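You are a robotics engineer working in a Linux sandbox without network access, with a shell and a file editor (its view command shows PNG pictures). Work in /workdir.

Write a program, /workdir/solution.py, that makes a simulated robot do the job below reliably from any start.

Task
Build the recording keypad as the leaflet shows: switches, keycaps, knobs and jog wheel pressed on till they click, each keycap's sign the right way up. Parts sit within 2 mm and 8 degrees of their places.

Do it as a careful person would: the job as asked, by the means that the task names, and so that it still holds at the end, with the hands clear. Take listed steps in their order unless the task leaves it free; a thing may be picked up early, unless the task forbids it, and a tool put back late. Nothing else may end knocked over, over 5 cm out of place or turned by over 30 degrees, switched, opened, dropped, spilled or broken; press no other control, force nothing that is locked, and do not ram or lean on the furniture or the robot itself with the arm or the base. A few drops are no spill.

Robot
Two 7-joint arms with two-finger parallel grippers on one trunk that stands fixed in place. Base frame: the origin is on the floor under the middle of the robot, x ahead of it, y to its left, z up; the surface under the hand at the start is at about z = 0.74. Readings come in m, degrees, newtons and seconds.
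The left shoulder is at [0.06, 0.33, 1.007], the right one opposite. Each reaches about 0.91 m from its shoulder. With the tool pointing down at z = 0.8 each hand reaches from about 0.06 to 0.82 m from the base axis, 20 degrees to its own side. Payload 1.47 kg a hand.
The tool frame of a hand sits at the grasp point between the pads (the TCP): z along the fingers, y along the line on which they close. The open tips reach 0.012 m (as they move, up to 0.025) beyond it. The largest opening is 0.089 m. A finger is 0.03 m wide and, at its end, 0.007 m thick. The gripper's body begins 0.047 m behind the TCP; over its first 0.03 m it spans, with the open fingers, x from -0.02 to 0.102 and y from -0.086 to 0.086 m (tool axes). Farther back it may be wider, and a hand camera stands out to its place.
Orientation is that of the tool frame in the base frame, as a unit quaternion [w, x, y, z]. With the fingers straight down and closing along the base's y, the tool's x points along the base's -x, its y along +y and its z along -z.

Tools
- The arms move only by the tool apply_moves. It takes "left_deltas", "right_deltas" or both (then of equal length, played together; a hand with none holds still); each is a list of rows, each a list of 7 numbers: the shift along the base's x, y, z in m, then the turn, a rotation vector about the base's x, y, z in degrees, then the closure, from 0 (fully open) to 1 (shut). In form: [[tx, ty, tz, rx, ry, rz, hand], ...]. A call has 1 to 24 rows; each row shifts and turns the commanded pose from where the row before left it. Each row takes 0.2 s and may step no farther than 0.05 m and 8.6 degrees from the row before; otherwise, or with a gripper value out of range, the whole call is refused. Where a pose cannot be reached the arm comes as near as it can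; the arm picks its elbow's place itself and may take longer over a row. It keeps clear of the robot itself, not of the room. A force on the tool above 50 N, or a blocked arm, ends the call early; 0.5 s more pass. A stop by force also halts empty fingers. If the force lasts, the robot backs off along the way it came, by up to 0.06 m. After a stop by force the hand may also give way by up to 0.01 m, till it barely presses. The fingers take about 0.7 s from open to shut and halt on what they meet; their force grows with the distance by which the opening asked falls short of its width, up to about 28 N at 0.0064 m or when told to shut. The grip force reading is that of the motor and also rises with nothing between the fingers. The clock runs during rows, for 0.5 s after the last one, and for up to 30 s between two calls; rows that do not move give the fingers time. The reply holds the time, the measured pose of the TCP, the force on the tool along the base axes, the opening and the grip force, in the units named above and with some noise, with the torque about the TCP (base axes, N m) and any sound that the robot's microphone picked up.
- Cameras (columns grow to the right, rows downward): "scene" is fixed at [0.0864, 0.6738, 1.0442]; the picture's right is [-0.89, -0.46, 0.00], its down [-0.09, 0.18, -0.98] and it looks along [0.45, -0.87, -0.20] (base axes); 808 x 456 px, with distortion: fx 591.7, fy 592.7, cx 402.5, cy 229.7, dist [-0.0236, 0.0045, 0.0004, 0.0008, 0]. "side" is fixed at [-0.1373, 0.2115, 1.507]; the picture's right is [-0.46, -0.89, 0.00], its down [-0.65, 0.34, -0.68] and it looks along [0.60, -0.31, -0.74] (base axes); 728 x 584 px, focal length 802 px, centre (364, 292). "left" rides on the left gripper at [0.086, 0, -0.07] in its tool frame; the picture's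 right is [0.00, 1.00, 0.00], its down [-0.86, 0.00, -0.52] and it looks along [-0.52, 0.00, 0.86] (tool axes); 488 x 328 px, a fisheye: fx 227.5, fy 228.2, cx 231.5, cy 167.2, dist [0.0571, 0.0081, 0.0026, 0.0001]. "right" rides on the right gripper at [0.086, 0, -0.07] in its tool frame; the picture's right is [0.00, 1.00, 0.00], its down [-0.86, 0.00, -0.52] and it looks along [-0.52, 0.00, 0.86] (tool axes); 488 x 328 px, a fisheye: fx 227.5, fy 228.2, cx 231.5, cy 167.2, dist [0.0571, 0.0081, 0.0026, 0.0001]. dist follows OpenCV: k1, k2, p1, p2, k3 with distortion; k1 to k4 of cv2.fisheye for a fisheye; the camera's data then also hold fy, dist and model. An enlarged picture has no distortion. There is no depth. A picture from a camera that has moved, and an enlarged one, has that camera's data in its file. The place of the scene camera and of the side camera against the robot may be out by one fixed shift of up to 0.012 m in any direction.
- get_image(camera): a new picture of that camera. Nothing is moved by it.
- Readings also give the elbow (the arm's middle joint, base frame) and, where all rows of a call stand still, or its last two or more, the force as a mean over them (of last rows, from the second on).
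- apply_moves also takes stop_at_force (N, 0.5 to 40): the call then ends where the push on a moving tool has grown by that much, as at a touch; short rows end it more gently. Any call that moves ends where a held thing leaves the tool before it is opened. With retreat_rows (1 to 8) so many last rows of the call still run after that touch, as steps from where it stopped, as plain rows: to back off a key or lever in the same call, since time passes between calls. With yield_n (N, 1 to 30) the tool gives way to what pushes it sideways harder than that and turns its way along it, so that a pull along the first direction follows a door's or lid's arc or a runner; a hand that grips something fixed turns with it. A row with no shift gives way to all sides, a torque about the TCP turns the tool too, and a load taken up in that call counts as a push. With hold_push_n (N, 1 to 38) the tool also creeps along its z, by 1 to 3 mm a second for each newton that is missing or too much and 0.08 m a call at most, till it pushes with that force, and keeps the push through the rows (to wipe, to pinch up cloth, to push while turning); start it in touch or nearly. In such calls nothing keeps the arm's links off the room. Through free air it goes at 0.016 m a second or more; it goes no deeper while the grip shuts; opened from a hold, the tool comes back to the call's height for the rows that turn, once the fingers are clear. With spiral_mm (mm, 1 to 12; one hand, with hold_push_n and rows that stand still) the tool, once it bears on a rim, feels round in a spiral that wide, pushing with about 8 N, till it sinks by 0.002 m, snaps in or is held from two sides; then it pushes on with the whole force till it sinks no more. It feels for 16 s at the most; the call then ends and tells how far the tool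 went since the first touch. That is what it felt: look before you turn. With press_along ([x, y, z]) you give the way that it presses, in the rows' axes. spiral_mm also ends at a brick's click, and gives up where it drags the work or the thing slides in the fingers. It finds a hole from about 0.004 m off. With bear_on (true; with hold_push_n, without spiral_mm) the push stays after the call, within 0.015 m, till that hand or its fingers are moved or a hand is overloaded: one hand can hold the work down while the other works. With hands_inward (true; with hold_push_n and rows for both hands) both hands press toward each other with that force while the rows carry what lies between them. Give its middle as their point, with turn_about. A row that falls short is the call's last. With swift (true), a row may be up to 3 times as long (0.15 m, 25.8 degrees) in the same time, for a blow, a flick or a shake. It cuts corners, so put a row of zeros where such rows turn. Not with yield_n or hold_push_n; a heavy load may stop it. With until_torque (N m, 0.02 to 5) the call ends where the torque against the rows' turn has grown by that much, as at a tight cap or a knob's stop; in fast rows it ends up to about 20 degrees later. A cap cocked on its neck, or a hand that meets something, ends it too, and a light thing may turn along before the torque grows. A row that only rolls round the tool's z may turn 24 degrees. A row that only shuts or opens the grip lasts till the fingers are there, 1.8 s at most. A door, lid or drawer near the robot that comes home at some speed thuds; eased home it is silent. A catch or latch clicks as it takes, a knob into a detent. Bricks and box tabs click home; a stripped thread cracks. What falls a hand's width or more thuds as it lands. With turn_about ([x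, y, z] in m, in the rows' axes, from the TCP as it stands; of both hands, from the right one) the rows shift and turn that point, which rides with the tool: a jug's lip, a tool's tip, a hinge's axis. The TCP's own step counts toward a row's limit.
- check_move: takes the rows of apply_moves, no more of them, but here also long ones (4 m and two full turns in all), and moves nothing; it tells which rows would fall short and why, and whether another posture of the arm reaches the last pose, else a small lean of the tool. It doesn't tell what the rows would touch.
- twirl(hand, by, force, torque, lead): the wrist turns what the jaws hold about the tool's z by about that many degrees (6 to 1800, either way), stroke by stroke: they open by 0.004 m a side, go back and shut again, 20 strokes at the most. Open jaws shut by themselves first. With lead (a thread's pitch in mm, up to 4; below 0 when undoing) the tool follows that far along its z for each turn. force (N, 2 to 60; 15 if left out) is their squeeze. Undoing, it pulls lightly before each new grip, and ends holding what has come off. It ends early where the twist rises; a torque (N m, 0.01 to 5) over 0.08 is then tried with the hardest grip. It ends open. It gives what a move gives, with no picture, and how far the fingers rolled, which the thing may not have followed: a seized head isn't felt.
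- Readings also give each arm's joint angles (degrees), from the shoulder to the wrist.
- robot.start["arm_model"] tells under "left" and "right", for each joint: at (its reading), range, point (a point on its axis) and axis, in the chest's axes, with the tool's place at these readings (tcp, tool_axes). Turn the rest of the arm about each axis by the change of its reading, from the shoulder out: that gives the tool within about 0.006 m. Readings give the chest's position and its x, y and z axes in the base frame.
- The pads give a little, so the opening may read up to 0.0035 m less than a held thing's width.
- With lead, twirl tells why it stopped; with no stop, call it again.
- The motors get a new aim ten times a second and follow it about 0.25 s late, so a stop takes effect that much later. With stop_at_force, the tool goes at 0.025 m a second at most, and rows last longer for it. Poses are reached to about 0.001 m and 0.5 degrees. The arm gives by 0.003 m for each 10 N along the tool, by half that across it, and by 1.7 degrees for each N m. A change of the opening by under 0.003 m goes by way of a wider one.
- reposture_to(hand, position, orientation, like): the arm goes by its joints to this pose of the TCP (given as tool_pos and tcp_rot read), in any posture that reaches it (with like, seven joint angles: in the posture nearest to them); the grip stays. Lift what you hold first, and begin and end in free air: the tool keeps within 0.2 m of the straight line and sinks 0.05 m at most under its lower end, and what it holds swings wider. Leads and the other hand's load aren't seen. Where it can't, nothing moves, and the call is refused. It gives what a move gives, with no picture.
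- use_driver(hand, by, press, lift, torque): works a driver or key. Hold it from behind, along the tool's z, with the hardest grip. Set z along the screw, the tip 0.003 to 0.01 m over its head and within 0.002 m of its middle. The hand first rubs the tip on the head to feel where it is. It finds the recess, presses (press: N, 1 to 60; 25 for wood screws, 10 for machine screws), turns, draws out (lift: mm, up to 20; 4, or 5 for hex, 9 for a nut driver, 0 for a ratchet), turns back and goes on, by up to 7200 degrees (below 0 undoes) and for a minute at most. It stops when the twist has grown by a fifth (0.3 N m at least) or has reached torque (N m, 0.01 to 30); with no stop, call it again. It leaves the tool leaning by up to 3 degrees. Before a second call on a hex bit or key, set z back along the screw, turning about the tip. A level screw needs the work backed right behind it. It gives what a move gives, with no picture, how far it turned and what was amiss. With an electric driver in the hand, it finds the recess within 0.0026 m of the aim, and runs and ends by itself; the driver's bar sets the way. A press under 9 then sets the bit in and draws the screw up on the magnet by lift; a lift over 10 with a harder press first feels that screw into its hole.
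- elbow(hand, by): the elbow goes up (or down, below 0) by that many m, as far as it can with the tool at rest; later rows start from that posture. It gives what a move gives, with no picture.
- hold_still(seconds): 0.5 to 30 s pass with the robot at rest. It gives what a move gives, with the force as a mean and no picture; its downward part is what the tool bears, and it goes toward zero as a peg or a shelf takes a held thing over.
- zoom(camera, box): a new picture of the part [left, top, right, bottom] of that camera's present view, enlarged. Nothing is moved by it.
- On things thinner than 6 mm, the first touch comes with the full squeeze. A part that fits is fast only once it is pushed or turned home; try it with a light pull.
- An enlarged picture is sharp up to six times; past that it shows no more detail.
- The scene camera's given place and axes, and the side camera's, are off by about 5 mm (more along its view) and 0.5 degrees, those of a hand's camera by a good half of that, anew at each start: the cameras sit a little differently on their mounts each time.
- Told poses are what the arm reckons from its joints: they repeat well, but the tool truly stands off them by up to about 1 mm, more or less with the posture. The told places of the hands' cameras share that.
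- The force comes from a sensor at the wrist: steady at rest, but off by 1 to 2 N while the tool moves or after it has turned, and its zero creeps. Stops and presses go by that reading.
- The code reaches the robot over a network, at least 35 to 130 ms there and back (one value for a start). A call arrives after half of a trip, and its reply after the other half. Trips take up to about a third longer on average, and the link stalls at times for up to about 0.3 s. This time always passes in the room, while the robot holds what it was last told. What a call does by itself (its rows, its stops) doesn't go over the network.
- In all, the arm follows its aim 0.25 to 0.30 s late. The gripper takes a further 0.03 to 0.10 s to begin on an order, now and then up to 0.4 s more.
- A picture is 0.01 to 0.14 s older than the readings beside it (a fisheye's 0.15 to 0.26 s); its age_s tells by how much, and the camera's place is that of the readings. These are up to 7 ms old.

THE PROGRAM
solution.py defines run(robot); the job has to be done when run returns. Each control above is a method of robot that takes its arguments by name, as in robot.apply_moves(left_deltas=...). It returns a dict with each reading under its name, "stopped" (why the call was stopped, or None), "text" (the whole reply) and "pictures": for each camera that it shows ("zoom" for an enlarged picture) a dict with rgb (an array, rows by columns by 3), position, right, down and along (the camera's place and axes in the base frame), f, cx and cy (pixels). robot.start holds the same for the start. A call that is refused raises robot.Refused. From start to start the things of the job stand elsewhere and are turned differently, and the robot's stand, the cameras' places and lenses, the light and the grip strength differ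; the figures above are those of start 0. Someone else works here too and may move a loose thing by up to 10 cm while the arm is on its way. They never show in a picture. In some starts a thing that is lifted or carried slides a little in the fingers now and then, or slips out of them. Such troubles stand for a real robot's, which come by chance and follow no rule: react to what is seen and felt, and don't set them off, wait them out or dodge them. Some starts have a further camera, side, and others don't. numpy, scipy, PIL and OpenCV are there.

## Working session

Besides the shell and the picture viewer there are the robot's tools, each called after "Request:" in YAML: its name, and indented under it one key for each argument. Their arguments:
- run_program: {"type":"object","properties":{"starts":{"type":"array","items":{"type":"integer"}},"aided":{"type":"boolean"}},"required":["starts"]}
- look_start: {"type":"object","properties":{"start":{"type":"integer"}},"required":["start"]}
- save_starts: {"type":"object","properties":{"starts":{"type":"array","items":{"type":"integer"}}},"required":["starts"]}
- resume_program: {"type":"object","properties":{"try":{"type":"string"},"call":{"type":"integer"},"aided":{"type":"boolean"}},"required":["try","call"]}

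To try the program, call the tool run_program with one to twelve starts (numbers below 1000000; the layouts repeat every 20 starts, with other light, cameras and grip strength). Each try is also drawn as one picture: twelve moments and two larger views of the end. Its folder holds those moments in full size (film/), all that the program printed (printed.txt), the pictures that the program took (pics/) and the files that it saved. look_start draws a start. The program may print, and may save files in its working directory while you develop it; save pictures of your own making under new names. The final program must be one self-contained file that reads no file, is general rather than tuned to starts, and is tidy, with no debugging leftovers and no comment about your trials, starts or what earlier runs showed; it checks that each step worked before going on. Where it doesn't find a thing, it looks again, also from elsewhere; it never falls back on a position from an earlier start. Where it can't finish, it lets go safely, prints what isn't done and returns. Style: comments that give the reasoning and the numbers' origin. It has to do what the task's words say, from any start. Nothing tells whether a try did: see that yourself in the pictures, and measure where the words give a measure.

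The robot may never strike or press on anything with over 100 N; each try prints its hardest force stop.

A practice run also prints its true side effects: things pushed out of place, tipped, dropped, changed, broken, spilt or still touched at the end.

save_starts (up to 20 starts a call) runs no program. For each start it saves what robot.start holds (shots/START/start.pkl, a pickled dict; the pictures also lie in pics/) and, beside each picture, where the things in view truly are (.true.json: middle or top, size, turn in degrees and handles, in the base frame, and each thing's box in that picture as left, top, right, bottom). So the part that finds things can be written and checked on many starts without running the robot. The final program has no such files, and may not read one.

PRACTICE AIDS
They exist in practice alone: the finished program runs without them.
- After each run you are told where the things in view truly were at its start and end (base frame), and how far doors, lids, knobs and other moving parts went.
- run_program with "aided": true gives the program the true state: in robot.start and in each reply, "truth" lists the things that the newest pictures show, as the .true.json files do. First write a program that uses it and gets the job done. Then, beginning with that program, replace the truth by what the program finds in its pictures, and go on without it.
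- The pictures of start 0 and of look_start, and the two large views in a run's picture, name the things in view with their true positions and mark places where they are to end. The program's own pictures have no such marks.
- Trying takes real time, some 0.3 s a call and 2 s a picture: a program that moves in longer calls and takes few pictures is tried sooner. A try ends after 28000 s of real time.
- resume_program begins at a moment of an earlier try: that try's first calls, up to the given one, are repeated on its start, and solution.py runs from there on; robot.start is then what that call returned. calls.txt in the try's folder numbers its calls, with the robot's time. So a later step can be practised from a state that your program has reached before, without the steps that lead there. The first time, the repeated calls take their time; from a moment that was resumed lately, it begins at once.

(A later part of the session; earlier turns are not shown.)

```bash
cd /workdir; cat dev/p3_arm.py dev/p4_table.py
```

```text
from p1_geometry import *  # DEV

# ---------------------------------------------------------------------------
# The arms
# ---------------------------------------------------------------------------

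FULL_GAP = 88.8
PAD_GIVE = 3.5                                  # the opening may read this much less than what it holds
SHOULDER = np.array([60.0, 330.0, 1007.0])      # the left one


def tool_pose(position, yaw, lean=0.0):
    """Fingers down, the camera on the side yaw; lean raises the camera by a turn about the closing axis."""
    return pose(position, turn(0, 0, yaw) @ np.diag([1.0, -1.0, -1.0]) @ turn(0, lean, 0))


def tool_yaw(tool):
    return heading(tool[:3, 1]) + 90


def finger_length(gap):
    """How far the tips reach past the TCP: they swing on 55 mm links, from 12 (open) to 25 mm."""
    return 12 + np.sqrt(55 ** 2 - (gap / 2 - 8.9) ** 2) - np.sqrt(55 ** 2 - (FULL_GAP / 2 - 8.9) ** 2)


def fingers(gap):
    """The two fingers in the tool frame, drawn a little stout: pads 30 mm wide with a rib behind."""
    tip, shape = finger_length(gap), Shape()
    for side in (-1, 1):
        def slab(width, thickness, z):
            return rectangle(width, thickness, z) + [0, side * (gap + thickness) / 2, 0]
        shape += block('black', slab(31, 6.5, tip + 0.3), slab(31, 9, tip - 38), step=10)
        shape += block('black', slab(17, 12, tip - 7), slab(17, 30, tip - 60), step=10)
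    return shape


def hand_points(gap):
    """Points over the hand's outside, in the tool frame, to test for room."""
    tip = finger_length(gap)
    half = np.concatenate([
        grid(np.linspace(-15, 15, 7), [gap / 2, gap / 2 + 6], [tip, tip - 20]),                 # pads
        grid([-8, 8], [gap / 2 + 12], [tip - 8]), grid([-8, 8], [gap / 2 + 16], [tip - 25]),    # ribs
        grid([-13, 13], [gap / 2 + 28], [tip - 45]), grid([-20, 0, 20], [25, 45, gap / 2 + 48], [-47]),
        grid(np.linspace(-20, 107, 9), [8, 25], [-46]), grid([107], [8, 25], [-70, -95]),       # body, camera
        grid([-62], [8, 25], [-85, -110, -135]), grid([-45, 0, 45], [15, 50], [-85, -135, -185, -235])])
    return np.r_[half, half * [1, -1, 1]]


class Trouble(Exception):
    """A step did not go as planned."""


class Arm:
    def __init__(self, robot, side):
        self.robot, self.side = robot, side
        self.sign = 1 if side == 'left' else -1
        self.shoulder = SHOULDER * [1, self.sign, 1]
        self.closure = 0.0
        self.wood = None                    # the table's colour as this arm's camera renders it
        self.load = None                    # the Part that it holds, placed in the tool frame
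        self.parked = self.calibrated = False
        self.clicks = 0                     # heard so far, less the pops of parts that came out again
        self.failures = []                  # poses that it did not reach, and how far round each counts
        self.read(robot.start)
        self.lens = robot.start['pictures'][side]
        self.told_mount = inverse(self.tool) @ pose(np.multiply(self.lens['position'], 1e3),
                                                    self.axes_of(self.lens))
        self.mount = self.told_mount

    @staticmethod
    def axes_of(picture):
        axes = np.transpose([picture['right'], picture['down'], picture['along']])
        return Rotation.from_matrix(axes).as_matrix()

    def read(self, reply):
        w, x, y, z = reply[self.side + '_tcp_rot']
        self.tool = pose(np.multiply(reply[self.side + '_tool_pos'], 1e3),
                         Rotation.from_quat([x, y, z, w]).as_matrix())
        self.gap = reply[self.side + '_finger_gap'] * 1e3
        self.force = np.array(reply[self.side + '_ft_force'])
        self.joints = np.array(reply[self.side + '_joint angles'])
        sounds = ' '.join(line for line in reply['text'].splitlines() if line.startswith('heard'))
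        self.clicks += sounds.count('snap') + sounds.count('click') - sounds.count('pop')
        self.stopped = reply['stopped']
        if self.load and self.gap < self.load.kind.width - PAD_GIVE - 1:
            self.load = None
            raise Trouble('the part has slipped out of the fingers')

    @property
    def position(self):
        return self.tool[:3, 3]

    def twist(self, tool):
        """About what the last joint reads there: the camera's side against the line from the shoulder."""
        return wrap(tool_yaw(tool) - heading(tool[:3, 3] - self.shoulder))

    def within_reach(self, point, least=0, most=690):
        """The point, moved level along the line from the shoulder till it is between least and most from it."""
        outward = (point - self.shoulder) * [1, 1, 0]
        return point - outward + unit(outward) * np.clip(np.linalg.norm(outward), least, most)

    def effort(self, tool):
        """A small cost for the time it takes to get there, so that needless turns and changes of arm are left out."""
        return 1.5 if self.parked else abs(self.twist(tool) - self.twist(self.tool)) / 200

    def outside(self):
        """Points over the hand and its load, in the tool frame."""
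        return np.r_[hand_points(self.gap), self.load.corners[::3] if self.load else np.zeros((0, 3))]

    def failures_at(self, tool):
        return sum(np.linalg.norm(tool[:3, 3] - other[:3, 3]) < radius
                   and abs(wrap(tool_yaw(tool) - tool_yaw(other))) < radius + 10
                   for other, radius in self.failures)

    def command(self, control, **arguments):
        try:
            return control(**arguments)
        except self.robot.Refused as refusal:
            raise Trouble(str(refusal)) from refusal

    def play(self, rows, **options):
        """Run rows of shifts and turns with the present closure; False if they were stopped."""
        rows = [[*(float(v) / 1e3 for v in row[:3]), *map(float, row[3:]), self.closure] for row in rows]
        for first in range(0, len(rows), 24):
            self.read(self.command(self.robot.apply_moves, **{self.side + '_deltas': rows[first:first + 24]},
                                   **options))
            if self.stopped:
                return False
        return True

    def route(self, targets, step):
        """Poses from here on straight lines through the targets, at most step mm and 8 degrees apart."""
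        poses, twist = [self.tool], self.sign * self.joints[6]
        for target in targets:
            here, shift = poses[-1], target[:3, 3] - poses[-1][:3, 3]
            # Of the two ways round, take the one that keeps the last joint off its stops.
            yaw = (self.twist(target) - twist
                   + wrap(heading(target[:3, 3] - self.shoulder) - heading(here[:3, 3] - self.shoulder)))
            direct = wrap(tool_yaw(target) - tool_yaw(here))
            yaw = direct if np.linalg.norm(shift[:2]) < 60 and abs(direct) < 30 else yaw + wrap(direct - yaw)
            twist += yaw - wrap(heading(target[:3, 3] - self.shoulder) - heading(here[:3, 3] - self.shoulder))
            tilt = rotation_vector(here[:3, :3].T @ turn(0, 0, -yaw) @ target[:3, :3])
            count = int(np.ceil(max(np.linalg.norm(shift) / step, np.hypot(yaw, np.linalg.norm(tilt)) / 8, 1)))
            poses += [pose(here[:3, 3] + share * shift, turn(0, 0, share * yaw) @ here[:3, :3] @ turn(share * tilt))
                      for share in np.arange(1, count + 1) / count]
        return poses

    def move(self, *targets, step=45.0, **options):
        poses = self.route(targets, step)
        rows = np.array([[*(b - a)[:3, 3], *rotation_vector(b[:3, :3] @ a[:3, :3].T)]
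                         for a, b in zip(poses, poses[1:])])
        # The wrist sticks at turns of under a degree, and then they only throw the tip aside.
        rows[:, 3:] *= np.linalg.norm(rows[:, 3:], axis=1).sum() > 0.8
        return self.play(rows, **options)

    def go(self, *targets, step=45.0):
        """A move through free air, which has to arrive."""
        if not self.move(*targets, step=step):
            raise Trouble(self.stopped)
        if np.linalg.norm(self.position - targets[-1][:3, 3]) > 4:
            self.failures.append((pose((*targets[-1][:2, 3], 780), targets[-1][:3, :3]), 40))
            raise Trouble('the arm fell short')

    def descend(self, target):
        """Go down to target slowly enough to stop at a touch, which means that something is amiss."""
        for _ in range(2):          # a stretched arm may lag, and gets a second go
            if not self.move(target, step=5, stop_at_force=4):
                break
            if self.position[2] < target[2, 3] + 1.6:
                return
        self.failures.append((target, 5))
        raise Trouble('the hand met something on its way down')

    def aim(self, point, place, heights):
        """Bring a point in the tool frame over place, on the way down through the heights above it.

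        The joints' friction leaves the hand up to 1 mm aside, by the way that it last
        went. So the error is taken out while it sinks, as it will when it presses.
        """
        for height in heights:
            shift = place + height * UP - apply(self.tool, point)
            if height < heights[0] and np.linalg.norm(shift[:2]) < 0.25:
                break
            if not self.play([[*shift * [0.8, 0.8, 1], 0, 0, 0]]):
                raise Trouble(self.stopped)

    def set_gap(self, gap):
        self.closure = float(np.clip(1 - gap / FULL_GAP, 0, 1))

    def grip(self, gap):
        self.set_gap(gap)
        self.play([np.zeros(6)])

    def reposture(self, target):
        """Go to target with the elbow straight up."""
        x, y, z, w = Rotation.from_matrix(target[:3, :3]).as_quat()
        like = [-self.sign * heading(target[:3, 3] - self.shoulder), 0, 0, 120, 0, 60,
                self.sign * self.twist(target)]
        try:
            self.read(self.robot.reposture_to(hand=self.side, position=(target[:3, 3] / 1e3).tolist(),
                                              orientation=[float(v) for v in (w, x, y, z)],
                                              like=[float(v) for v in like]))
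        except self.robot.Refused:
            self.move(target)

    def zoom(self, box):
        reply = self.command(self.robot.zoom, camera=self.side, box=[int(round(b)) for b in box])
        picture = reply['pictures']['zoom']
        # The picture's axes are told more finely than the tool's quaternion.
        return View(picture, pose(self.position, self.axes_of(picture) @ self.told_mount[:3, :3].T), self)

    def look(self, centre, radius):
        """An enlarged picture of the ball of this radius round centre."""
        ball = centre + radius * np.r_[np.eye(3), -np.eye(3)] @ (self.tool @ self.mount)[:3, :3].T
        local = apply(inverse(self.tool @ self.mount), ball)
        angle = np.arctan2(np.hypot(local[:, 0], local[:, 1]), local[:, 2])
        bent = angle * np.polyval([*self.lens['dist'][::-1], 1], angle ** 2)      # cv2.fisheye's model
        pixels = (unit(local[:, :2]) * bent[:, None] * [self.lens['f'], self.lens['fy']]
                  + [self.lens['cx'], self.lens['cy']])
        size = np.array(self.lens['rgb'].shape[1::-1])
        return self.zoom(np.r_[pixels.min(0).clip(0, size - 40), pixels.max(0).clip(40, size)])
from p2_parts import *  # DEV

# ---------------------------------------------------------------------------
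# What is on the table
# ---------------------------------------------------------------------------

CASE_SURE = 0.45                                    # the case agrees with a picture by 0.6 to 0.9
CELL = 2.5                                          # maps of the table have cells of this size
MAP_X, MAP_Y = np.arange(150, 950, CELL), np.arange(-700, 700, CELL)
MAP_POINTS = grid(MAP_X, MAP_Y, [0]).reshape(len(MAP_X), len(MAP_Y), 3)


def cells(points):
    """Row and column in a map for each point."""
    index = np.round((np.asarray(points)[..., :2] - [MAP_X[0], MAP_Y[0]]) / CELL).astype(int)
    return index[..., 0].clip(0, len(MAP_X) - 1), index[..., 1].clip(0, len(MAP_Y) - 1)


def footprint(points, margin=0.0):
    """The cells inside the points' outline, or within margin of it."""
    mask = np.zeros(MAP_POINTS.shape[:2], np.uint8)
    hull = cv2.convexHull(np.transpose(cells(points)[::-1]).astype(np.int32))
    cv2.fillConvexPoly(mask, hull, 1)
    return cv2.polylines(mask, [hull], True, 1, 1 + round(2 * margin / CELL)).astype(bool)


def colour_maps(views, colour, z):
    """For each view a map of the colour at height z, masked where the view does not reach."""
    maps = np.ma.masked_all((len(views), *MAP_POINTS.shape[:2]), np.float32)
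    for layer, view in zip(maps, views):
        rows, columns = cells(view.on_level(grid([0, view.size[0]], [0, view.size[1]]), z))
        window = np.s_[rows.min():rows.max() + 1, columns.min():columns.max() + 1]
        pixels = view.project(MAP_POINTS[window] + z * UP)
        layer[window] = np.ma.array(likeness(view, pixels, colour), mask=~view.holds(pixels))
    return maps


def wide_patches(mask):
    """A mask for each connected patch of over 40 square cm, which is half the tray."""
    patches, _ = ndimage.label(mask)
    return [patches == number + 1 for number in np.flatnonzero(np.bincount(patches.ravel())[1:] * CELL ** 2 > 4000)]


def near(point, places, distance):
    return any(np.linalg.norm((point - place)[:2]) < distance for place in places)


def peaks(values, apart, least):
    """The map's local maxima, apart mm from each other, highest first."""
    top = (values == ndimage.maximum_filter(values, 2 * int(apart / CELL) + 1)) & (values > least)
    return MAP_POINTS[top][np.argsort(-values[top])]


def best_views(views, point):
    """For each place of the camera, the nearest first, a view that shows all round the point."""
    chosen = []
    for view in sorted(views, key=lambda view: np.linalg.norm(view.project(point) - view.size / 2)):
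        if (view.holds(view.project(point), 12 * view.pixels_per_mm(point))
                and all(np.linalg.norm(view.eye - other.eye) > 20 for other in chosen)):
            chosen.append(view)
    return sorted(chosen, key=lambda view: np.linalg.norm(view.eye - point))


class Part:
    def __init__(self, kind, frame, score=1.0):
        self.kind, self.frame, self.score = kind, frame, score
        self.propped = False                # whether it leans on something, in no pose that it could rest in

    @property
    def middle(self):
        return apply(self.frame, self.kind.middle)

    @property
    def upright(self):
        return tilt_of(self.frame) < UPRIGHT

    @property
    def corners(self):
        return apply(self.frame, self.kind.body.corners)


class Table:
    """What is believed to stand where: the case, the loose parts, and the height of all the rest."""

    def __init__(self):
        self.steps = leaflet_steps()
        self.slots = sum(self.steps, [])
        self.case, self.parts = None, []
        self.doubted = []                   # (kind, place) where a close look showed no such part
        self.wood = np.zeros(MAP_POINTS.shape[:2], bool)
        self.tray = self.bare = self.clutter = None                     # further maps

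    def case_shape(self):
        return sum((slot.kind.shape.at(slot.frame) if slot.filled else slot.bare for slot in self.slots), CASE_BODY)

    def seated(self):
        return [Part(slot.kind, self.case @ slot.frame) for slot in self.slots if slot.filled]

    def has_room(self, part):
        """False if its core would reach into a seated part, which must never be taken for a loose one."""
        core = part.middle + 0.6 * (part.corners - part.middle)
        return not any(other.kind.body.at(other.frame).encloses(core) for other in self.seated())

    def off_case(self, point):
        """How far the point lies outside the case's outline; below 0 inside."""
        return (abs(apply(inverse(self.case), point)[:2]) - [98, 70]).max()

    def unaccounted(self):
        """How many parts are neither seated nor known to lie somewhere."""
        return sum(not slot.filled for slot in self.slots) - sum(part.score > LIKELY for part in self.parts)

    def fit_case(self, view, frame, radius, cover=Shape()):
        """(agreement, frame) of the case in one view, sought within radius mm of frame."""
        shape = self.case_shape()
        if radius > 2:
            for _, frame in slide_into_place(view, shape, [frame], radius, 1.2, cover):
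                frame = view.fit(shape, frame, np.array([3, 3, 3, 0, 0, 2]), 3.0, cover)
        frame = view.fit(shape, frame, np.array([2, 2, 2, 0.05, 0.05, 1]), 1.5, cover)
        return view.agreement(shape.at(frame), cover), frame

    def find_case(self, views, cover=Shape()):
        """Look for a grey rectangle with something else round it, and try the case there both ways."""
        grey = colour_maps(views, 'grey', PLATE).mean(0)
        grey = (grey - 0.3).filled(0).astype(np.float32)
        offsets = grid(*[np.arange(-56, 57) * CELL] * 2, [0])
        guesses = []
        for yaw in range(0, 180, 4):
            outside = (abs(offsets @ turn(0, 0, yaw))[:, :2] - [98, 70]).max(1).reshape(113, 113)
            inner, outer = (-20 < outside) & (outside < 0), (0 < outside) & (outside < 15)
            scores = cv2.filter2D(grey, -1, inner / inner.sum() - outer / outer.sum())
            guesses += [(scores[cells(point)], *point[:2], yaw) for point in peaks(scores, 50, 0.1)[:3]]
        fits, tried = [(0.0, None)], []
        for _, x, y, yaw in sorted(guesses, reverse=True):
            if len(tried) < 4 and all(np.hypot(x - a, y - b) > 30 or abs(wrap(yaw - c, 180)) > 10 for a, b, c in tried):
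                tried.append((x, y, yaw))
                for frame in level_pose(x, y, PLATE, yaw), level_pose(x, y, PLATE, yaw + 180):
                    fits += [self.fit_case(view, frame, 12, cover)
                             for view in best_views(views, apply(frame, [-35, -10, 0]))[:2]]
        score, frame = max(fits, key=lambda fit: fit[0])
        if score > CASE_SURE:
            self.case = level_pose(*frame[:2, 3], PLATE, heading(frame[:3, 0]))
        return score > CASE_SURE

    def floors(self, point):
        """The heights that a part near this point may rest on."""
        off_case, on_tray = self.off_case(point), self.tray[cells(circle(12, 0, 8, point))]
        return ([TRAY_POCKET, TRAY_TOP] * bool(on_tray.any()) + [PLATE] * bool(off_case < 5)
                + [TABLE] * bool(off_case > -10 and not on_tray.all()))

    def doubts(self, kind, point):
        return sum(other is kind and near(point, [place], 15) for other, place in self.doubted)

    def map_ground(self, views):
        """Where the bare table is, and where the blue tray. Out of view, the table stays as it was."""
        wood = (colour_maps(views, 'wood', TABLE).max(0) > 0.5).filled(self.wood)
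        self.wood = np.any(wide_patches(ndimage.binary_opening(wood, iterations=2)), axis=0)
        self.tray = np.zeros_like(wood)
        for patch in wide_patches(colour_maps(views, 'blue', TRAY_TOP).mean(0).filled(0) > 0.4):
            self.tray |= footprint(MAP_POINTS[patch])

    def likely_places(self, kind, views):
        """The small patches of the kind's colour that lie on the wood, the tray or the case."""
        on_case = footprint(CASE_BODY.at(self.case).corners, 3)
        low, high = (colour_maps(views, kind.colour, z).mean(0).filled(0) for z in (TABLE + 12, PLATE + 8))
        colour = np.where(on_case, high, low)
        for part in self.seated():
            if part.kind is kind:
                colour[footprint(part.corners, 2.5)] = 0
        colour = ndimage.uniform_filter(colour, int(0.8 * kind.width / CELL) | 1)
        around = np.sort([np.roll(colour, np.round(step[:2] / CELL).astype(int), (0, 1))
                          for step in circle(2.3 * kind.width, 0, 8)], axis=0)
        # Of eight places round it, one may have the same colour; among the keys, five may.
        standing_out = colour - np.where(on_case, around[-6], around[-2])
        ground = self.wood | self.tray | on_case
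        return [point + UP * (PLATE + 8 if on_case[cells(point)] else TABLE + 12)
                for point in peaks(standing_out, 12, 0.1)
                if ground[cells(circle(kind.width + 22, 0, 32, point))].mean() > 0.45]

    def find_parts(self, views):
        missing = [slot.kind for slot in self.slots if not slot.filled]
        places = [(kind, point) for kind in dict.fromkeys(missing) for point in self.likely_places(kind, views)]
        # Most parts stand upright; the slower search for fallen ones is for what is missing then.
        found = [part for kind, point in places for part in self.try_kind(kind, point, views, kind.tilts[:1])]
        sure = self.best_set([part for part in found if part.score > SURE], missing)
        for kind, point in places:
            if (sum(part.kind is kind for part in sure) < missing.count(kind)
                    and not near(point, [part.middle for part in sure], 10)):
                found += self.try_kind(kind, point, views, kind.tilts[1:])
        # A part that these views do not show may still be where it was.
        found += [Part(part.kind, part.frame, 0.4 * part.score) for part in self.parts if part.score > SURE]
        self.parts = self.best_set([part for part in found if self.has_room(part)], missing)

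    @staticmethod
    def best_set(found, missing):
        """The surest finds that do not overlap, and no more of a kind than are missing."""
        parts = []
        for part in sorted(found, key=lambda part: -part.score):
            if (sum(other.kind is part.kind for other in parts) < missing.count(part.kind)
                    and not any(near(part.middle, [other.middle], 0.45 * (part.kind.width + other.kind.width))
                                for other in parts)):
                parts.append(part)
        return parts

    def try_kind(self, kind, point, views, tilts):
        """A list of the one part near point, or of none.

        Tall things and the leaflet's drawings can pass for a part from one
        place, but from a second they show up somewhere else.
        """
        views = best_views(views, point)[:2]
        best = 0.0, None
        for view in views:
            score, frame = locate(view, kind, point, tilts, self.floors(point), 8)
            for other in views:
                if other is not view and score > FAINT:
                    shifted = other.fit(kind.shape, frame, np.array([1.5, 1.5, 0, 0, 0, 0]), 2.0)
                    score = 0.6 * score + 0.4 * merit(other, kind, shifted, Shape())
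            best = max(best, (score, frame), key=lambda result: result[0])
            if score > LIKELY:
                break
        return [Part(kind, best[1], best[0] * 0.6 ** self.doubts(kind, point))] if best[0] > FAINT else []

    def map_clutter(self):
        """Heights of all that is neither part nor case, judged from where no view saw bare wood."""
        wood = self.wood
        self.bare = wood | footprint(CASE_BODY.at(self.case).corners, 5)
        for part in self.parts:
            if part.score > LIKELY:
                self.bare |= footprint(part.corners, 5)
        # The leaflets stand in a line where the wood ends. They lean back at 60 degrees, up to 260 mm.
        columns = np.flatnonzero(wood.any(0))[12:-12]       # the table's sides may be a little askew
        foot = np.interp(MAP_Y, MAP_Y[columns], (wood * MAP_POINTS[..., 0]).max(0)[columns])
        behind = MAP_POINTS[..., 0] - ndimage.minimum_filter(foot, 5)
        leaflets = (behind > 0) * np.minimum(5 + 1.85 * behind, 260)
        taken = ~self.bare & ~self.tray & footprint(MAP_POINTS[wood]) & (behind < 0)
        # The holes are filled because the microphone's stem has the colour of wood.
        taken = ndimage.binary_fill_holes(ndimage.binary_closing(ndimage.binary_opening(taken), iterations=4))
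        things, count = ndimage.label(taken)
        radius = ndimage.maximum(ndimage.distance_transform_edt(taken) * CELL, things, np.arange(count + 1))
        # Any other thing counts as twice as tall as it is wide.
        self.clutter = np.max([leaflets, np.minimum(4 * radius, 200)[things] * taken,
                               (TRAY_TOP - TABLE) * self.tray], axis=0)

    def heights(self, without=None, case=True):
        """A map of how high things reach."""
        heights = TABLE + self.clutter
        things = [part.corners for part in self.parts if part is not without]
        for corners in things + [corners for _, corners, _ in self.case_shape().at(self.case).blocks if case]:
            covered = footprint(corners)
            heights[covered] = heights[covered].clip(corners[:, 2].max())
        return heights
```

```bash
cd /workdir; cat dev/p5_plan.py
```

```text
from p3_arm import *  # DEV
from p4_table import *  # DEV

# ---------------------------------------------------------------------------
# Choosing how to move a part
# ---------------------------------------------------------------------------

SLACK = 7                       # the jaws open this much wider than the part that they go for
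WRIST = 270                     # from the TCP back to the wrist's axis
LEAN_LOW, LEAN_HIGH = -34, 62   # beyond these the camera or the wrist would touch the table
EASY = 5                        # a plan that costs more is weighed against moving the part first


def opening_for(part):
    return part.kind.diagonal + 4 if part.propped else part.kind.width + SLACK


def lean_of(tool):
    return np.degrees(np.arctan2(tool[2, 0], -tool[2, 2]))


class Plan:
    """An arm takes the part at the tool pose pick and brings it to the frame goal.

    held is the part's frame in the tool frame; seating tells if goal is its slot.
    """

    def __init__(self, cost, arm=None, pick=None, held=None, goal=None, seating=False):
        self.cost, self.arm, self.pick = cost, arm, pick
        self.held, self.goal, self.seating = held, goal, seating

    def __lt__(self, other):
        return self.cost < other.cost


class Planner:
    """Weighs the ways to bring one part to its slot, or a move nearer to it."""

    def __init__(self, table, arms, part, slot=None):
        self.table, self.arms, self.kind, self.slot = table, arms, part.kind, slot
        self.propped, self.hand = part.propped, hand_points(opening_for(part))
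        self.around = self.with_margins(table.heights(without=part))
        self.beside_case = self.with_margins(table.heights(without=part, case=False))
        self.spots = self.free_spots(part)
        self.known_strains, self.known_holds = {}, {}

    @staticmethod
    def with_margins(heights):
        """The map as it is, and with everything on it 2.5 and 5 mm wider all round."""
        return np.array([ndimage.maximum_filter(heights, size) for size in (1, 3, 5)])

    def free_spots(self, part):
        """Where the part is, and the middles of the widest bare patches that both arms reach."""
        room = ndimage.distance_transform_edt(self.table.bare & (self.around[0] < TABLE + 1)) * CELL
        x, y = MAP_POINTS[..., 0], MAP_POINTS[..., 1]
        from_far_shoulder = np.hypot(x - SHOULDER[0], abs(y) + SHOULDER[1])
        spots = [part.middle] * bool(part.corners[:, 2].min() < TABLE + 2 and not part.propped)
        for limit in 680, 800:
            handy = (300 < x) & (x < 600) & (from_far_shoulder < limit)
            spots += list(peaks(room * handy, 25, 0.5 * self.kind.width + 22)[:5])
        return spots

    def strain(self, arm, tool, heights):
        """What speaks against a pose: the end of the reach, the wrist's stops, things in the way."""
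        key = arm.side, tool.round(1).tobytes(), heights is self.around
        if key not in self.known_strains:
            reach, wrist = np.linalg.norm((apply(tool, [[0, 0, 0], [0, 0, -WRIST]]) - arm.shoulder)[:, :2], axis=1)
            twist = abs(arm.twist(tool))
            # The wrist works from 235 to 720 mm from the shoulder, and the last joint to 175 degrees.
            # A tool that leans far passes a singularity unless it leans sideways.
            excess = [(wrist - 675) / 10, (270 - wrist) / 12, (twist - 130) / 8]
            if abs(lean_of(tool)) > 18:
                excess += [(reach - 620) / 20, (380 - reach) / 20, (twist - 100) / 5, (55 - twist) / 8]
            points = apply(tool, self.hand)
            rows, columns = cells(points)
            hits = np.sum(heights[:, rows, columns] > np.maximum(points[:, 2], TABLE + 1), axis=1)
            self.known_strains[key] = (np.sum(np.clip(excess, 0, None) ** 2) + 25 * arm.failures_at(tool)
                                       + ((hits > 0) + 0.1 * hits) @ [25, 5, 1])
        return self.known_strains[key]

    def cheapest(self, frame, holds, goals, seating=False, then=None):
        """The best Plan over the arms, holds and goals; then(goal) is the cost still to come."""
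        best = Plan(np.inf)
        to_come = [then(goal) if then else 0 for goal in goals]
        for arm, held in itertools.product(self.arms, holds):
            tool = inverse(held)
            pick = frame @ tool
            aside, _, depth = apply(held, self.kind.middle)
            flat_on_pads = np.linalg.norm(held[1, :2], np.inf if self.kind.period else 2)
            insecure = (abs(aside) / 20 + max(0, depth - finger_length(self.kind.width) + 2) / 5
                        + 10 * (1 - flat_on_pads))
            start = self.strain(arm, pick, self.around) + arm.effort(pick) + insecure
            for goal, later in zip(goals, to_come):
                put = goal @ tool
                # Keys stand 25 mm apart in their rows, so the fingers only fit between the rows.
                cramped = seating and self.kind.period and abs(put[:3, 1] @ self.table.case[:3, 1]) < 0.9
                if start + later < best.cost and not cramped:
                    cost = (start + later + self.strain(arm, put, self.beside_case if seating else self.around)
                            + abs(arm.twist(put) - arm.twist(pick)) / 200
                            + np.linalg.norm((put - pick)[:2, 3]) / 1000)
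                    best = min(best, Plan(cost, arm, pick, held, goal, seating))
        return best

    def hold_step(self, frame):
        """The turn from one way of holding the part to the next. On its side, only two faces stand upright."""
        if self.propped:
            return 20
        return 180 if UPRIGHT < tilt_of(frame) < 180 - UPRIGHT else 90 if self.kind.period else 30

    def top_holds(self, frame, offsets=(0,), rises=(0,)):
        """The ways to hold the part from straight above: so many mm from the pads' middle, and less deep."""
        kind, middle = self.kind, apply(frame, self.kind.middle)
        floor = lowest(frame, kind.body.corners)
        tips = floor + kind.hold if tilt_of(frame) < UPRIGHT else max(floor + 2, middle[2] - 5)
        tcp = (*middle[:2], tips + finger_length(kind.width))
        return [pose((offset, 0, rise)) @ inverse(tool_pose(tcp, heading(frame[:3, 1]) + 90 + yaw)) @ frame
                for yaw, offset, rise in grid(range(0, 360, self.hold_step(frame)), offsets, rises)
                if tips + rise < max(middle[2] + 1.5, tips + 1)]

    def leaning_hold(self, tilt, swing, yaw, lean):
        """The deepest hold at this lean that keeps the pads' corners off the floor at both ends."""
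        kind, key = self.kind, (tilt, swing, yaw, lean)
        if key not in self.known_holds:
            ends = [kind.resting((0, 0), 0, 0, angle) for angle in (tilt, tilt - swing)]
            rotation = tool_pose((0, 0, 0), yaw, lean)[:3, :3].T @ ends[0][:3, :3]
            corners = grid([-15, 15], [0], [finger_length(kind.width)])
            fall = 0 if kind is SWITCH else 2       # only a switch topples if it is let fall a little
            for depth, aside in grid(np.arange(-4, 12, 0.5), sorted(np.arange(-10, 10.1, 0.5), key=abs)):
                held = pose((aside, 0, corners[0, 2] + depth), rotation) @ pose(-kind.middle)
                before, after = (lowest(end @ inverse(held), corners) for end in ends)
                if min(before, after + fall) > 0.7:
                    break
            self.known_holds[key] = held
        return self.known_holds[key]

    def righting(self, frame, spots):
        """Turn a fallen part toward upright: take it leaning one way, put it down leaning the other."""
        tilt = round(tilt_of(frame))
        next_rest = min(rest for rest in self.kind.tilts if rest > tilt - 102 and rest != 41)
        swing = min(tilt - next_rest, LEAN_HIGH - LEAN_LOW)
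        low = max(LEAN_LOW, -swing / 2)
        holds = [self.leaning_hold(tilt, swing, 0, low), self.leaning_hold(tilt, swing, 180, low + swing)]
        goals = [self.kind.resting(spot, TABLE, yaw, tilt - swing)
                 for spot in spots for yaw in range(0, 360, 20)]
        # Upside down, it can be turned over toward any side.
        return min(self.cheapest(frame @ spin, holds, goals) for spin in spins(90 if tilt > 180 - UPRIGHT else 360))

    def direct(self, frame, spots):
        if tilt_of(frame) > UPRIGHT:
            return self.righting(frame, spots)
        # The pads are 30 mm wide, so they keep 3 mm farther from a keycap that is already on.
        x, y = self.slot.frame[:2, 3]
        aside = sum(3 * np.sign(other.frame[0, 3] - x) for other in self.table.slots
                    if other.filled and other.kind.sign and near(other.frame[:3, 3], [(x, y, 0)], 30))
        holds = [held @ pose((aside, 0, 0)) for held in self.top_holds(frame)]
        goals = [self.table.case @ self.slot.frame @ spin for spin in spins(self.kind.period or 30)]
        return self.cheapest(frame, holds, goals, seating=True)

    def best(self, frame):
        """Straight on if that is easy; else it may be better to put the part elsewhere first."""
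        # How a propped part settles between the pads is not known, so it is first laid on the table.
        plan = Plan(np.inf) if self.propped else self.direct(frame, self.spots)
        if plan.cost < EASY:
            return plan
        round_part = not self.kind.period and tilt_of(frame) < UPRIGHT
        x, y, _ = apply(frame, self.kind.middle)
        centred = pose((-x, -y, TABLE - lowest(frame, self.kind.body.corners))) @ frame
        goals = [level_pose(*spot[:2], 0, yaw) @ centred for spot in self.spots
                 for yaw in range(0, 360, 90 if round_part else 45)]
        # Held off the pads' middle or by its top, a part can be taken from beside a wall or a key.
        holds = self.top_holds(frame, offsets=(0, -6, 6, -11, 11), rises=(0, 2, 4, 6))
        if not self.propped:    # leaning by 15 degrees, the hand reaches 70 mm farther
            holds += [self.leaning_hold(round(tilt_of(frame)), 0, yaw, 15)
                      for yaw in range(0, 360, self.hold_step(frame))]
        return min(plan, self.cheapest(frame, holds, goals, then=lambda goal: (
            3 if self.propped else 3 + self.direct(goal, [apply(goal, self.kind.middle)]).cost)))
```

```bash
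cd /workdir; cat dev/p6_job.py; cat dev/rec.py
```

```text
from p5_plan import *  # DEV
def note(*a): pass  # DEV

# ---------------------------------------------------------------------------
# The job
# ---------------------------------------------------------------------------

CLEAR = TABLE + 57      # fingers this high are well above the finished keypad's 41 mm


class Job:
    def __init__(self, robot):
        self.table = Table()
        self.arms = [Arm(robot, 'right'), Arm(robot, 'left')]
        self.surveys = 0
        self.in_doubt = True            # whether the table has to be looked over before the next move

    # -- Getting about ------------------------------------------------------

    def travel(self, arm, target):
        """Bring hand and load over target, by the lowest, straightest way that clears everything."""
        for other in self.arms:
            if other is not arm:
                self.park(other)
        arm.parked = False
        points = arm.outside()
        # A load goes just over what lies below: if it slips, it has little to fall and does not bounce far.
        clearance = 7 if arm.load and self.table.unaccounted() < 2 else 25
        # A loose part may have been put where the table was bare.
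        heights = ndimage.maximum_filter(self.table.heights(), 5).clip(TABLE + SWITCH.height) + clearance

        def rises(poses):
            swept = np.einsum('nij,kj->nki', poses[:, :3, :3], points) + poses[:, None, :3, 3]
            return (heights[cells(swept)] - swept[..., 2]).max(1).clip(0)

        end, ways = raised(target, rises(target[None])[0]), []
        for via_x in None, 420, 330:        # a bend toward the robot leads round the leaflets
            via = [pose((via_x, *(arm.tool + end)[1:3, 3] / 2), arm.tool[:3, :3])] if via_x else []
            poses = np.array(arm.route(via + [end], 10))
            levels = ndimage.maximum_filter1d(poses[:, 2, 3] + rises(poses), 7)     # 30 mm early and late
            cramped = np.sum(np.linalg.norm(poses[:, :2, 3] - arm.shoulder[:2], axis=1) < 240)
            poses[:, 2, 3] = levels
            ways.append((len(poses) + 10 * cramped + abs(np.diff(levels)).sum() / 10, poses))
        poses = min(ways, key=lambda way: way[0])[1]
        if end[2, 3] > target[2, 3] + 65: note('note stay', round(end[2, 3] - target[2, 3]))  # DEV
        # The arm cuts corners, so it waits a row after rising. Pictures are up to
        # 0.26 s old, so two rows at rest come before any is taken.
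        arm.go(*poses[[0, 0]], *poses[3:-1:3], poses[-1], end, end, end)

    def park(self, arm):
        """High beside the table, out of the other arm's way, with the elbow up again."""
        if not arm.parked:
            arm.move(raised(arm.tool, max(0, 1050 - arm.position[2])))
            arm.reposture(tool_pose((300, arm.sign * 520, 1070), -arm.sign * 70))
            arm.parked = True

    # -- Looking ------------------------------------------------------------

    def survey_views(self):
        """Pictures of the whole table. Each survey stands a little elsewhere, to see past things."""
        x, aside = ((500, 0), (440, 60), (560, -50))[self.surveys % 3]
        self.surveys += 1
        views = []
        for arm in self.arms:
            for other in self.arms:
                self.park(other)
            arm.parked = False
            own = []
            for y in 466, 276, 86:
                # The camera looks outward; the two boxes cover all that the fingers leave free.
                arm.move(*[tool_pose((x, arm.sign * (y + aside), 1050), -arm.sign * 90)] * 3)
                own += [arm.zoom(box) for box in ((85, 10, 240, 175), (223, 10, 378, 175))]
            arm.wood = wood_colour(own)
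            views += own
        return views

    def survey(self):
        views = self.survey_views()
        if not self.table.find_case(views):
            raise Trouble('the case was not found')
        self.table.map_ground(views)
        for arm in self.arms[::-1]:
            if not arm.calibrated:
                self.table.map_clutter()
                self.calibrate(arm)
                self.table.find_case(views)
                self.table.map_ground(views)
        self.table.find_parts(views)
        self.table.map_clutter()
        self.in_doubt = False
        note('survey', self.table.case[:3, 3], round(heading(self.table.case[:3, 0]), 1), ' '.join(f"{p.kind.name[:6]}:{p.score:.2f}@{p.middle[0]:.0f},{p.middle[1]:.0f}" + ('' if p.upright else f'/T{tilt_of(p.frame):.0f}') for p in self.table.parts))  # DEV

    def calibrate(self, arm):
        """Find how the camera really sits on the hand, from the case seen at four turns of the wrist."""
        centre = apply(self.table.case, [-35, -10, 0])
        over, outward = arm.within_reach(centre, 300, 660), centre - arm.shoulder
        shape, sights = self.table.case_shape(), []
        for twist, height in (-135, 100), (-45, 150), (45, 100), (135, 130):
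            self.travel(arm, tool_pose(over + height * UP, heading(outward) + arm.sign * twist))
            view = arm.look(centre, 70)
            score, frame = self.table.fit_case(view, self.table.case, 20)
            if score > CASE_SURE:
                points, *edges = view.match(shape.at(frame), 2)
                sights.append((view, apply(inverse(frame), points), *edges))

        def misses(guess):
            mount = arm.told_mount @ pose(guess[:3], turn(guess[3:6]))
            case = level_pose(guess[6], guess[7], 0) @ self.table.case @ level_pose(0, 0, 0, guess[8])
            # Priors: the mount is good to 5 mm and 0.4 degrees, each told pose to 0.25 mm and 0.05.
            slips = guess[9:].reshape(-1, 6)
            result = [guess[:3] / 5, guess[3:6] / 0.4, (slips / np.repeat([0.25, 0.05], 3)).ravel()]
            for (view, points, found, across, weight), slip in zip(sights, slips):
                camera = view.tool @ pose(slip[:3], turn(slip[3:])) @ mount
                result.append(((view.project(apply(case, points), camera) - found) * across).sum(1) * weight)
            return np.concatenate(result)

        if len(sights) < 3:
            raise Trouble('the case was not found from close by')
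        best = least_squares(misses, np.zeros(9 + 6 * len(sights)), loss='soft_l1').x
        note('mount', arm.side, len(sights), best[:9], abs(best[9:]).max().round(2))  # DEV
        if abs(best[9:]).max() > 1.5:
            raise Trouble('the views of the case do not agree')
        arm.mount, arm.calibrated = arm.told_mount @ pose(best[:3], turn(best[3:6])), True

    def inspect(self, arm, part, yaw):
        """Look at a loose part from close above, if need be from two sides, and put its frame right."""
        kind, table = part.kind, self.table
        arm.set_gap(opening_for(part))
        over = arm.within_reach(part.middle)[:2]
        for swivel in 0, -90 * np.sign(arm.twist(tool_pose((*over, 0), yaw))):
            self.travel(arm, tool_pose((*over, CLEAR + 33), yaw + swivel))
            view = arm.look(part.middle, 0.6 * kind.width + 20)
            cover = fingers(arm.gap).at(view.tool) + table.case_shape().at(table.case)
            floors, propped = table.floors(part.middle), False
            score, frame = locate(view, kind, part.middle, kind.tilts, floors, 14, cover)
            if score < CERTAIN and floors != [TABLE] or score < SURE:
                floors = np.arange(min(floors) - 3, max(floors) + 20, 10)       # from in a hole to on the keys
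                other_score, other = locate(view, kind, part.middle, LEANING, floors, 14, cover)
                note('examine', round(float(score), 2), round(float(other_score), 2), None if frame is None else round(tilt_of(frame)), None if other is None else round(tilt_of(other)))  # DEV
                if other_score - 0.04 > score:          # with so many freedoms, it has to fit better
                    score, frame, propped = other_score - 0.04, other, tilt_of(other) > UPRIGHT
            note('inspect', kind.name, round(float(score), 2), None if frame is None else (apply(frame, kind.middle).round(1), round(heading(frame[:3, 0])), round(tilt_of(frame))), 'propped' * bool(propped))  # DEV
            # Nothing foreign lies on the case, so what the surveys keep finding there is taken on less.
            insisted = table.doubts(kind, part.middle) > 1 and table.off_case(part.middle) < 0
            if score > (0.35 if insisted else SURE) and table.has_room(Part(kind, frame)):
                part.frame, part.score, part.propped = frame if propped else kind.squared(frame), score, propped
                return
        self.table.parts.remove(part)
        self.table.doubted.append((kind, part.middle))
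        raise Trouble(f'the {kind.name} is not where it was seen')

    def check_hold(self, arm):
        """See how the load sits in the hand, and tell if it was made out.

        The pads fix all but a slide and a turn in their own plane.
        """
        kind, held = arm.load.kind, arm.load.frame
        view = arm.look(apply(arm.tool @ held, kind.middle), 0.6 * kind.width + 9)
        cover = fingers(arm.gap).at(view.tool)
        shape = (kind.shape if tilt_of(view.tool @ held) < UPRIGHT else kind.body).at(pose(-kind.middle))
        middle = held @ pose(kind.middle)
        # From the camera, a slide along the fingers looks like one across them, but for 1 % in size
        # for each mm. So it has to fit clearly better, as has a turn: each try bears a handicap.
        tries = [((x, 0, 0), 0, (2, 0.2, 0.3, 0.3, 1, 0.4), 0.01 * abs(x)) for x in (0, -1.5, 1.5)]
        tries += [((0, 0, z), pitch, (4, 0.2, 4, 1, 6 if pitch else 1.5, 0.4), 0.08 + 0.002 * abs(pitch))
                  for z in (0, -1.5, 1.5, -3, 3, 6) for pitch in (0, -12, 12, -25, 25)]
        fits = []
        for slide, pitch, spread, handicap in tries:
            frame = view.tool @ pose(middle[:3, 3] + slide, turn(0, pitch, 0) @ middle[:3, :3])
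            frame = view.fit(shape, frame, np.array(spread), 2.0, cover, view.tool[:3, :3])
            # Only edges count, as colours fade between the fingers.
            fits.append((view.agreement(shape.at(frame), cover) - handicap, frame))
        score, frame = max(fits, key=lambda fit: fit[0])
        change = inverse(view.tool) @ frame  # DEV
        note('hold', round(float(score), 2), (change[:3, 3] - middle[:3, 3]).round(1), rotation_vector(change[:3, :3] @ middle[:3, :3].T).round(1), 'gap', round(arm.gap, 1))  # DEV
        if score > LIKELY:
            arm.load.frame = inverse(view.tool) @ frame @ pose(-kind.middle)
        return score > LIKELY

    def sight_case(self, arm, slot):
        """The case's frame as this arm sees it from where it is, the view, and what blocks it."""
        view = arm.look(apply(self.table.case, slot.frame[:3, 3]), 65)
        load = arm.load.kind.body.at(arm.load.frame) if arm.load else Shape()
        cover = (fingers(arm.gap) + load).at(view.tool)
        for radius in 0, 10:
            score, frame = self.table.fit_case(view, self.table.case, radius, cover)
            note('case', round(score, 2), frame[:3, 3].round(1), round(heading(frame[:3, 0]), 1))  # DEV
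            if score > CASE_SURE:
                self.table.case = level_pose(*frame[:2, 3], PLATE, heading(frame[:3, 0]))
                return raised(self.table.case, frame[2, 3] - PLATE), view, cover
        raise Trouble('the case is not where it was')

    def confirm(self, arm, slot):
        """See the slot's part within 1 mm and 4 degrees of its seat, from this side or another."""
        for swivel in 0, -90 * np.sign(arm.twist(arm.tool)):
            if swivel:
                self.travel(arm, tool_pose(arm.position, tool_yaw(arm.tool) + swivel))
            case, view, cover = self.sight_case(arm, slot)
            for other in self.table.slots:
                if other.filled and other is not slot:
                    cover += other.kind.body.at(case @ other.frame)
            cover += CASE_BODY.at(case)
            seat, spread = case @ slot.frame, np.array([1, 1, 0.3, 0, 0, 3 * bool(slot.kind.period)])
            frame = view.fit(slot.kind.shape, seat, spread, 1.0, cover)
            score, off = merit(view, slot.kind, frame, cover), inverse(seat) @ frame
            note('home', slot.kind.name, round(float(score), 2), off[:3, 3].round(1), round(heading(off[:3, 0]), 1))  # DEV
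            if score > LIKELY and np.linalg.norm(off[:3, 3]) < 1 and abs(heading(off[:3, 0])) < 4:
                return True
        return False

    # -- Handling -----------------------------------------------------------

    def pick_up(self, plan, part):
        arm, kind = plan.arm, part.kind
        arm.set_gap(opening_for(part))
        self.travel(arm, plan.pick)
        arm.descend(plan.pick)
        arm.grip(0)
        note('grip', round(arm.gap, 1), (arm.position - plan.pick[:3, 3]).round(1), arm.joints.round().astype(int))  # DEV
        if not kind.width - PAD_GIVE < arm.gap < opening_for(part) - 3:
            raise Trouble(f'the fingers did not close on the {kind.name}')
        self.table.parts.remove(part)
        # The pads centre the part between them; along them it stays where it stood.
        held = plan.held.copy()
        held[[0, 2], 3] = (inverse(arm.tool) @ plan.pick @ plan.held)[[0, 2], 3]
        arm.load = Part(kind, held)

    def let_go(self, arm):
        """Take any push or pull off, open a little, and rise clear."""
        if abs(arm.force[2]) > 2:
            arm.move(raised(arm.tool, arm.force[2] / 2.5))      # the arm gives by 1 mm for 2.5 N
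        if arm.closure == 1:
            arm.grip(min(arm.gap + SLACK, FULL_GAP))
        arm.load = None
        arm.move(*[raised(arm.tool, max(0, CLEAR - lowest(arm.tool, arm.outside())))] * 3)

    def set_down(self, arm, goal):
        """Put the load on the table at goal."""
        kind = arm.load.kind
        self.travel(arm, goal @ inverse(arm.load.frame))
        self.check_hold(arm)
        put, middle = goal @ inverse(arm.load.frame), arm.load.middle
        lean = np.clip(lean_of(put), LEAN_LOW - 2, LEAN_HIGH + 2)
        put = tool_pose(apply(put, middle), tool_yaw(put), lean) @ pose(-middle)
        put = raised(put, TABLE - lowest(put, arm.outside()))
        arm.descend(raised(put, 15))
        if arm.move(raised(put, 4), step=3, stop_at_force=3):       # a part that has shifted touches early
            arm.move(raised(put, -2), step=1, stop_at_force=1.5)
        note('down', (arm.position - put[:3, 3]).round(1), round(lean), arm.force, bool(arm.stopped))  # DEV
        self.table.parts.append(Part(kind, put @ arm.load.frame))
        self.let_go(arm)

    def seat(self, arm, slot, goal):
        """Press the load into its slot till it clicks."""
        kind = slot.kind
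        on_case = inverse(self.table.case) @ goal
        for _ in range(3):
            self.travel(arm, raised(self.table.case @ on_case @ inverse(arm.load.frame), kind.stroke + 16))
            if not self.check_hold(arm):
                raise Trouble(f'the {kind.name} is not in the fingers as expected')
            case, _, _ = self.sight_case(arm, slot)
            put = case @ on_case @ inverse(arm.load.frame)
            if (lowest(put, hand_points(arm.gap)) < case[2, 3] + 0.5 or abs(arm.load.middle[0]) > 5.5
                    or tilt_of(put) < 172):
                raise Trouble(f'the {kind.name} has slid too far in the fingers')
            foot, place = arm.load.frame[:3, 3], (case @ on_case)[:3, 3]
            arm.descend(raised(put, kind.stroke + 10))
            arm.aim(foot, place, kind.stroke + np.array([6, 4, 2.5, 1.5]))
            off = apply(arm.tool, foot) - place  # DEV
            put = raised(arm.tool, place[2] - apply(arm.tool, foot)[2])
            clicks = arm.clicks
            # It clicks at about 3 N, and from 17 N on it slides in the fingers. The last 6 N come
            # without the guard, for after a stop the arm backs off and may pull the part out again.
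            if arm.move(put, step=2.5, stop_at_force=9):
                arm.move(raised(arm.tool, -2.5))
            note('press', arm.clicks > clicks, off[:2].round(1), (apply(arm.tool, foot) - place).round(1), arm.force, bool(arm.stopped))  # DEV
            if arm.clicks == clicks and 2 < arm.position[2] - put[2, 3] < kind.stroke + 2:
                arm.play([np.zeros(6)], hold_push_n=12, spiral_mm=2.5)      # it has caught on a rim
                note('press more spiral', arm.clicks > clicks, (apply(arm.tool, foot) - place).round(1), arm.force, arm.stopped[28:70] if arm.stopped else '')  # DEV
            if arm.clicks == clicks and arm.position[2] - put[2, 3] < 2:
                arm.move(raised(arm.tool, np.clip(arm.force[2] - 13, -12, 0) / 2.5), step=1)       # up to 13 N
                note('press more', arm.clicks > clicks, (arm.position - put[:3, 3]).round(1), arm.force, bool(arm.stopped))  # DEV
            if arm.clicks > clicks:
                self.let_go(arm)
                if arm.clicks == clicks:
                    raise Trouble(f'the {kind.name} has popped out again')
                slot.filled = True
                return
            arm.go(raised(arm.tool, kind.stroke + 6), step=5)
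        raise Trouble(f'the {kind.name} does not go in')

    def advance(self, slot, parts):
        """Bring the handiest of the parts into the slot, or one move nearer to it."""
        def plan_for(part):
            plan = Planner(self.table, self.arms, part, slot).best(part.frame)
            if plan.arm is None:
                raise Trouble(f'there is no room to handle the {part.kind.name}')
            return plan

        def awkwardness(part):
            return Planner(self.table, self.arms, part, slot).direct(part.frame, [part.middle]).cost

        # One that has fallen on the case is in the way of the others, so it comes first.
        likely = [part for part in parts if part.score > LIKELY]
        part = min([part for part in likely if self.table.off_case(part.middle) < 0]
                   or [part for part in likely if part.upright] or parts, key=awkwardness)
        plan = plan_for(part)
        for _ in range(2):      # the arm that takes the part has to have seen it itself
            arm = plan.arm
            self.inspect(arm, part, tool_yaw(plan.pick))
            plan = plan_for(part)
            if plan.arm is arm:
                break
        note('plan', plan.arm.side, round(plan.cost, 1), 'seat' if plan.seating else 'move', plan.pick[:3, 3].round(), 'tw', round(plan.arm.twist(plan.pick)), 'lean', round(lean_of(plan.pick)), plan.goal[:3, 3].round(), round(plan.arm.twist(plan.goal @ inverse(plan.held))), apply(plan.held, part.kind.middle).round(1))  # DEV
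        self.pick_up(plan, part)
        if plan.seating:
            try:
                self.seat(plan.arm, slot, plan.goal)
            except Trouble:     # this part, or one that was dropped earlier, may now be in the slot
                self.table.parts.append(Part(slot.kind, raised(plan.goal, slot.kind.stroke)))
                raise
            slot.confirmed = self.confirm(plan.arm, slot)
        else:
            self.set_down(plan.arm, plan.goal)

    def put_aside(self, arm):
        """Set the load down on a free spot, upright if the hand can lean that far."""
        kind, frame = arm.load.kind, arm.tool @ arm.load.frame
        tilt = 0 if tilt_of(frame) < -LEAN_LOW else min(kind.tilts, key=lambda t: abs(t - tilt_of(frame)))
        planner = Planner(self.table, [arm], Part(kind, frame))
        goals = [kind.resting(spot, TABLE, yaw, tilt) for spot in planner.spots for yaw in range(0, 360, 30)]
        if goals:
            self.set_down(arm, planner.cheapest(frame, [arm.load.frame], goals).goal)

    def recover(self):
        """Leave the hands empty and clear. What went wrong may have moved things, so all is in doubt."""
        self.in_doubt = True
        for arm in self.arms:
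            for _ in range(3):
                with contextlib.suppress(Trouble):
                    if arm.load:
                        self.put_aside(arm)
            if not arm.parked:
                self.let_go(arm)

    def look_over(self):
        """Survey the table, from all three standpoints if need be."""
        for _ in range(3):
            try:
                return self.survey()
            except Trouble as trouble:
                note('TROUBLE', trouble)  # DEV
                self.recover()
                last_trouble = trouble
        raise last_trouble

    def fill(self, slot):
        """Work on one slot till it is filled, or till three surveys in a row show nothing for it."""
        vain_surveys = 0
        for _ in range(12):
            if self.in_doubt:
                self.look_over()
            parts = [part for part in self.table.parts if part.kind is slot.kind]
            vain_surveys = 0 if parts else vain_surveys + 1
            self.in_doubt = not parts
            try:
                if parts:
                    self.advance(slot, parts)
            except Trouble as trouble:
                print(f'{slot.kind.name}: {trouble}')
                note('TROUBLE', trouble)  # DEV
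                self.recover()
            if slot.filled or vain_surveys > 3:
                return

    def build(self):
        """Go through the leaflet's steps. A slot that was not managed gets a second turn within its step."""
        for step in self.table.steps:
            for slot in 2 * step:
                if not slot.filled and (slot.under is None or slot.under.filled):
                    self.fill(slot)


def run(robot):
    job = Job(robot)
    try:
        job.build()
    except Trouble as trouble:
        print('Stopped early:', trouble)
    job.recover()
    for arm in job.arms:
        job.park(arm)
    for slot in job.table.slots:
        if not slot.confirmed:
            print(f'Not done: the {slot.kind.name} at {slot.frame[:2, 3]} mm on the case',
                  'clicked, but was not seen home.' if slot.filled else 'is not on.')
    if all(slot.confirmed for slot in job.table.slots):
        print('All parts clicked and were seen home.')
import pickle,time,numpy as np
class Rec:
    """wraps the robot: logs every call"""
    def __init__(s,robot):
        s._r=robot; s.start=robot.start; s.Refused=robot.Refused; s.log=[]; s.t0=time.time(); s.tag=None
    def __getattr__(s,name):
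        f=getattr(s._r,name)
        def g(**k):
            r=f(**k); s.log.append(dict(name=name,args=k,reply=r,tag=s.tag)); s.last=r; return r
        return g
    def save(s,fn='log.pkl'):
        pickle.dump(dict(start=s.start,log=s.log),open(fn,'wb'))
def extra(text):
    return [l for l in text.split('\n') if l and not l.startswith(('left_','right_','chest','time_s','left joints','right joints'))]
```

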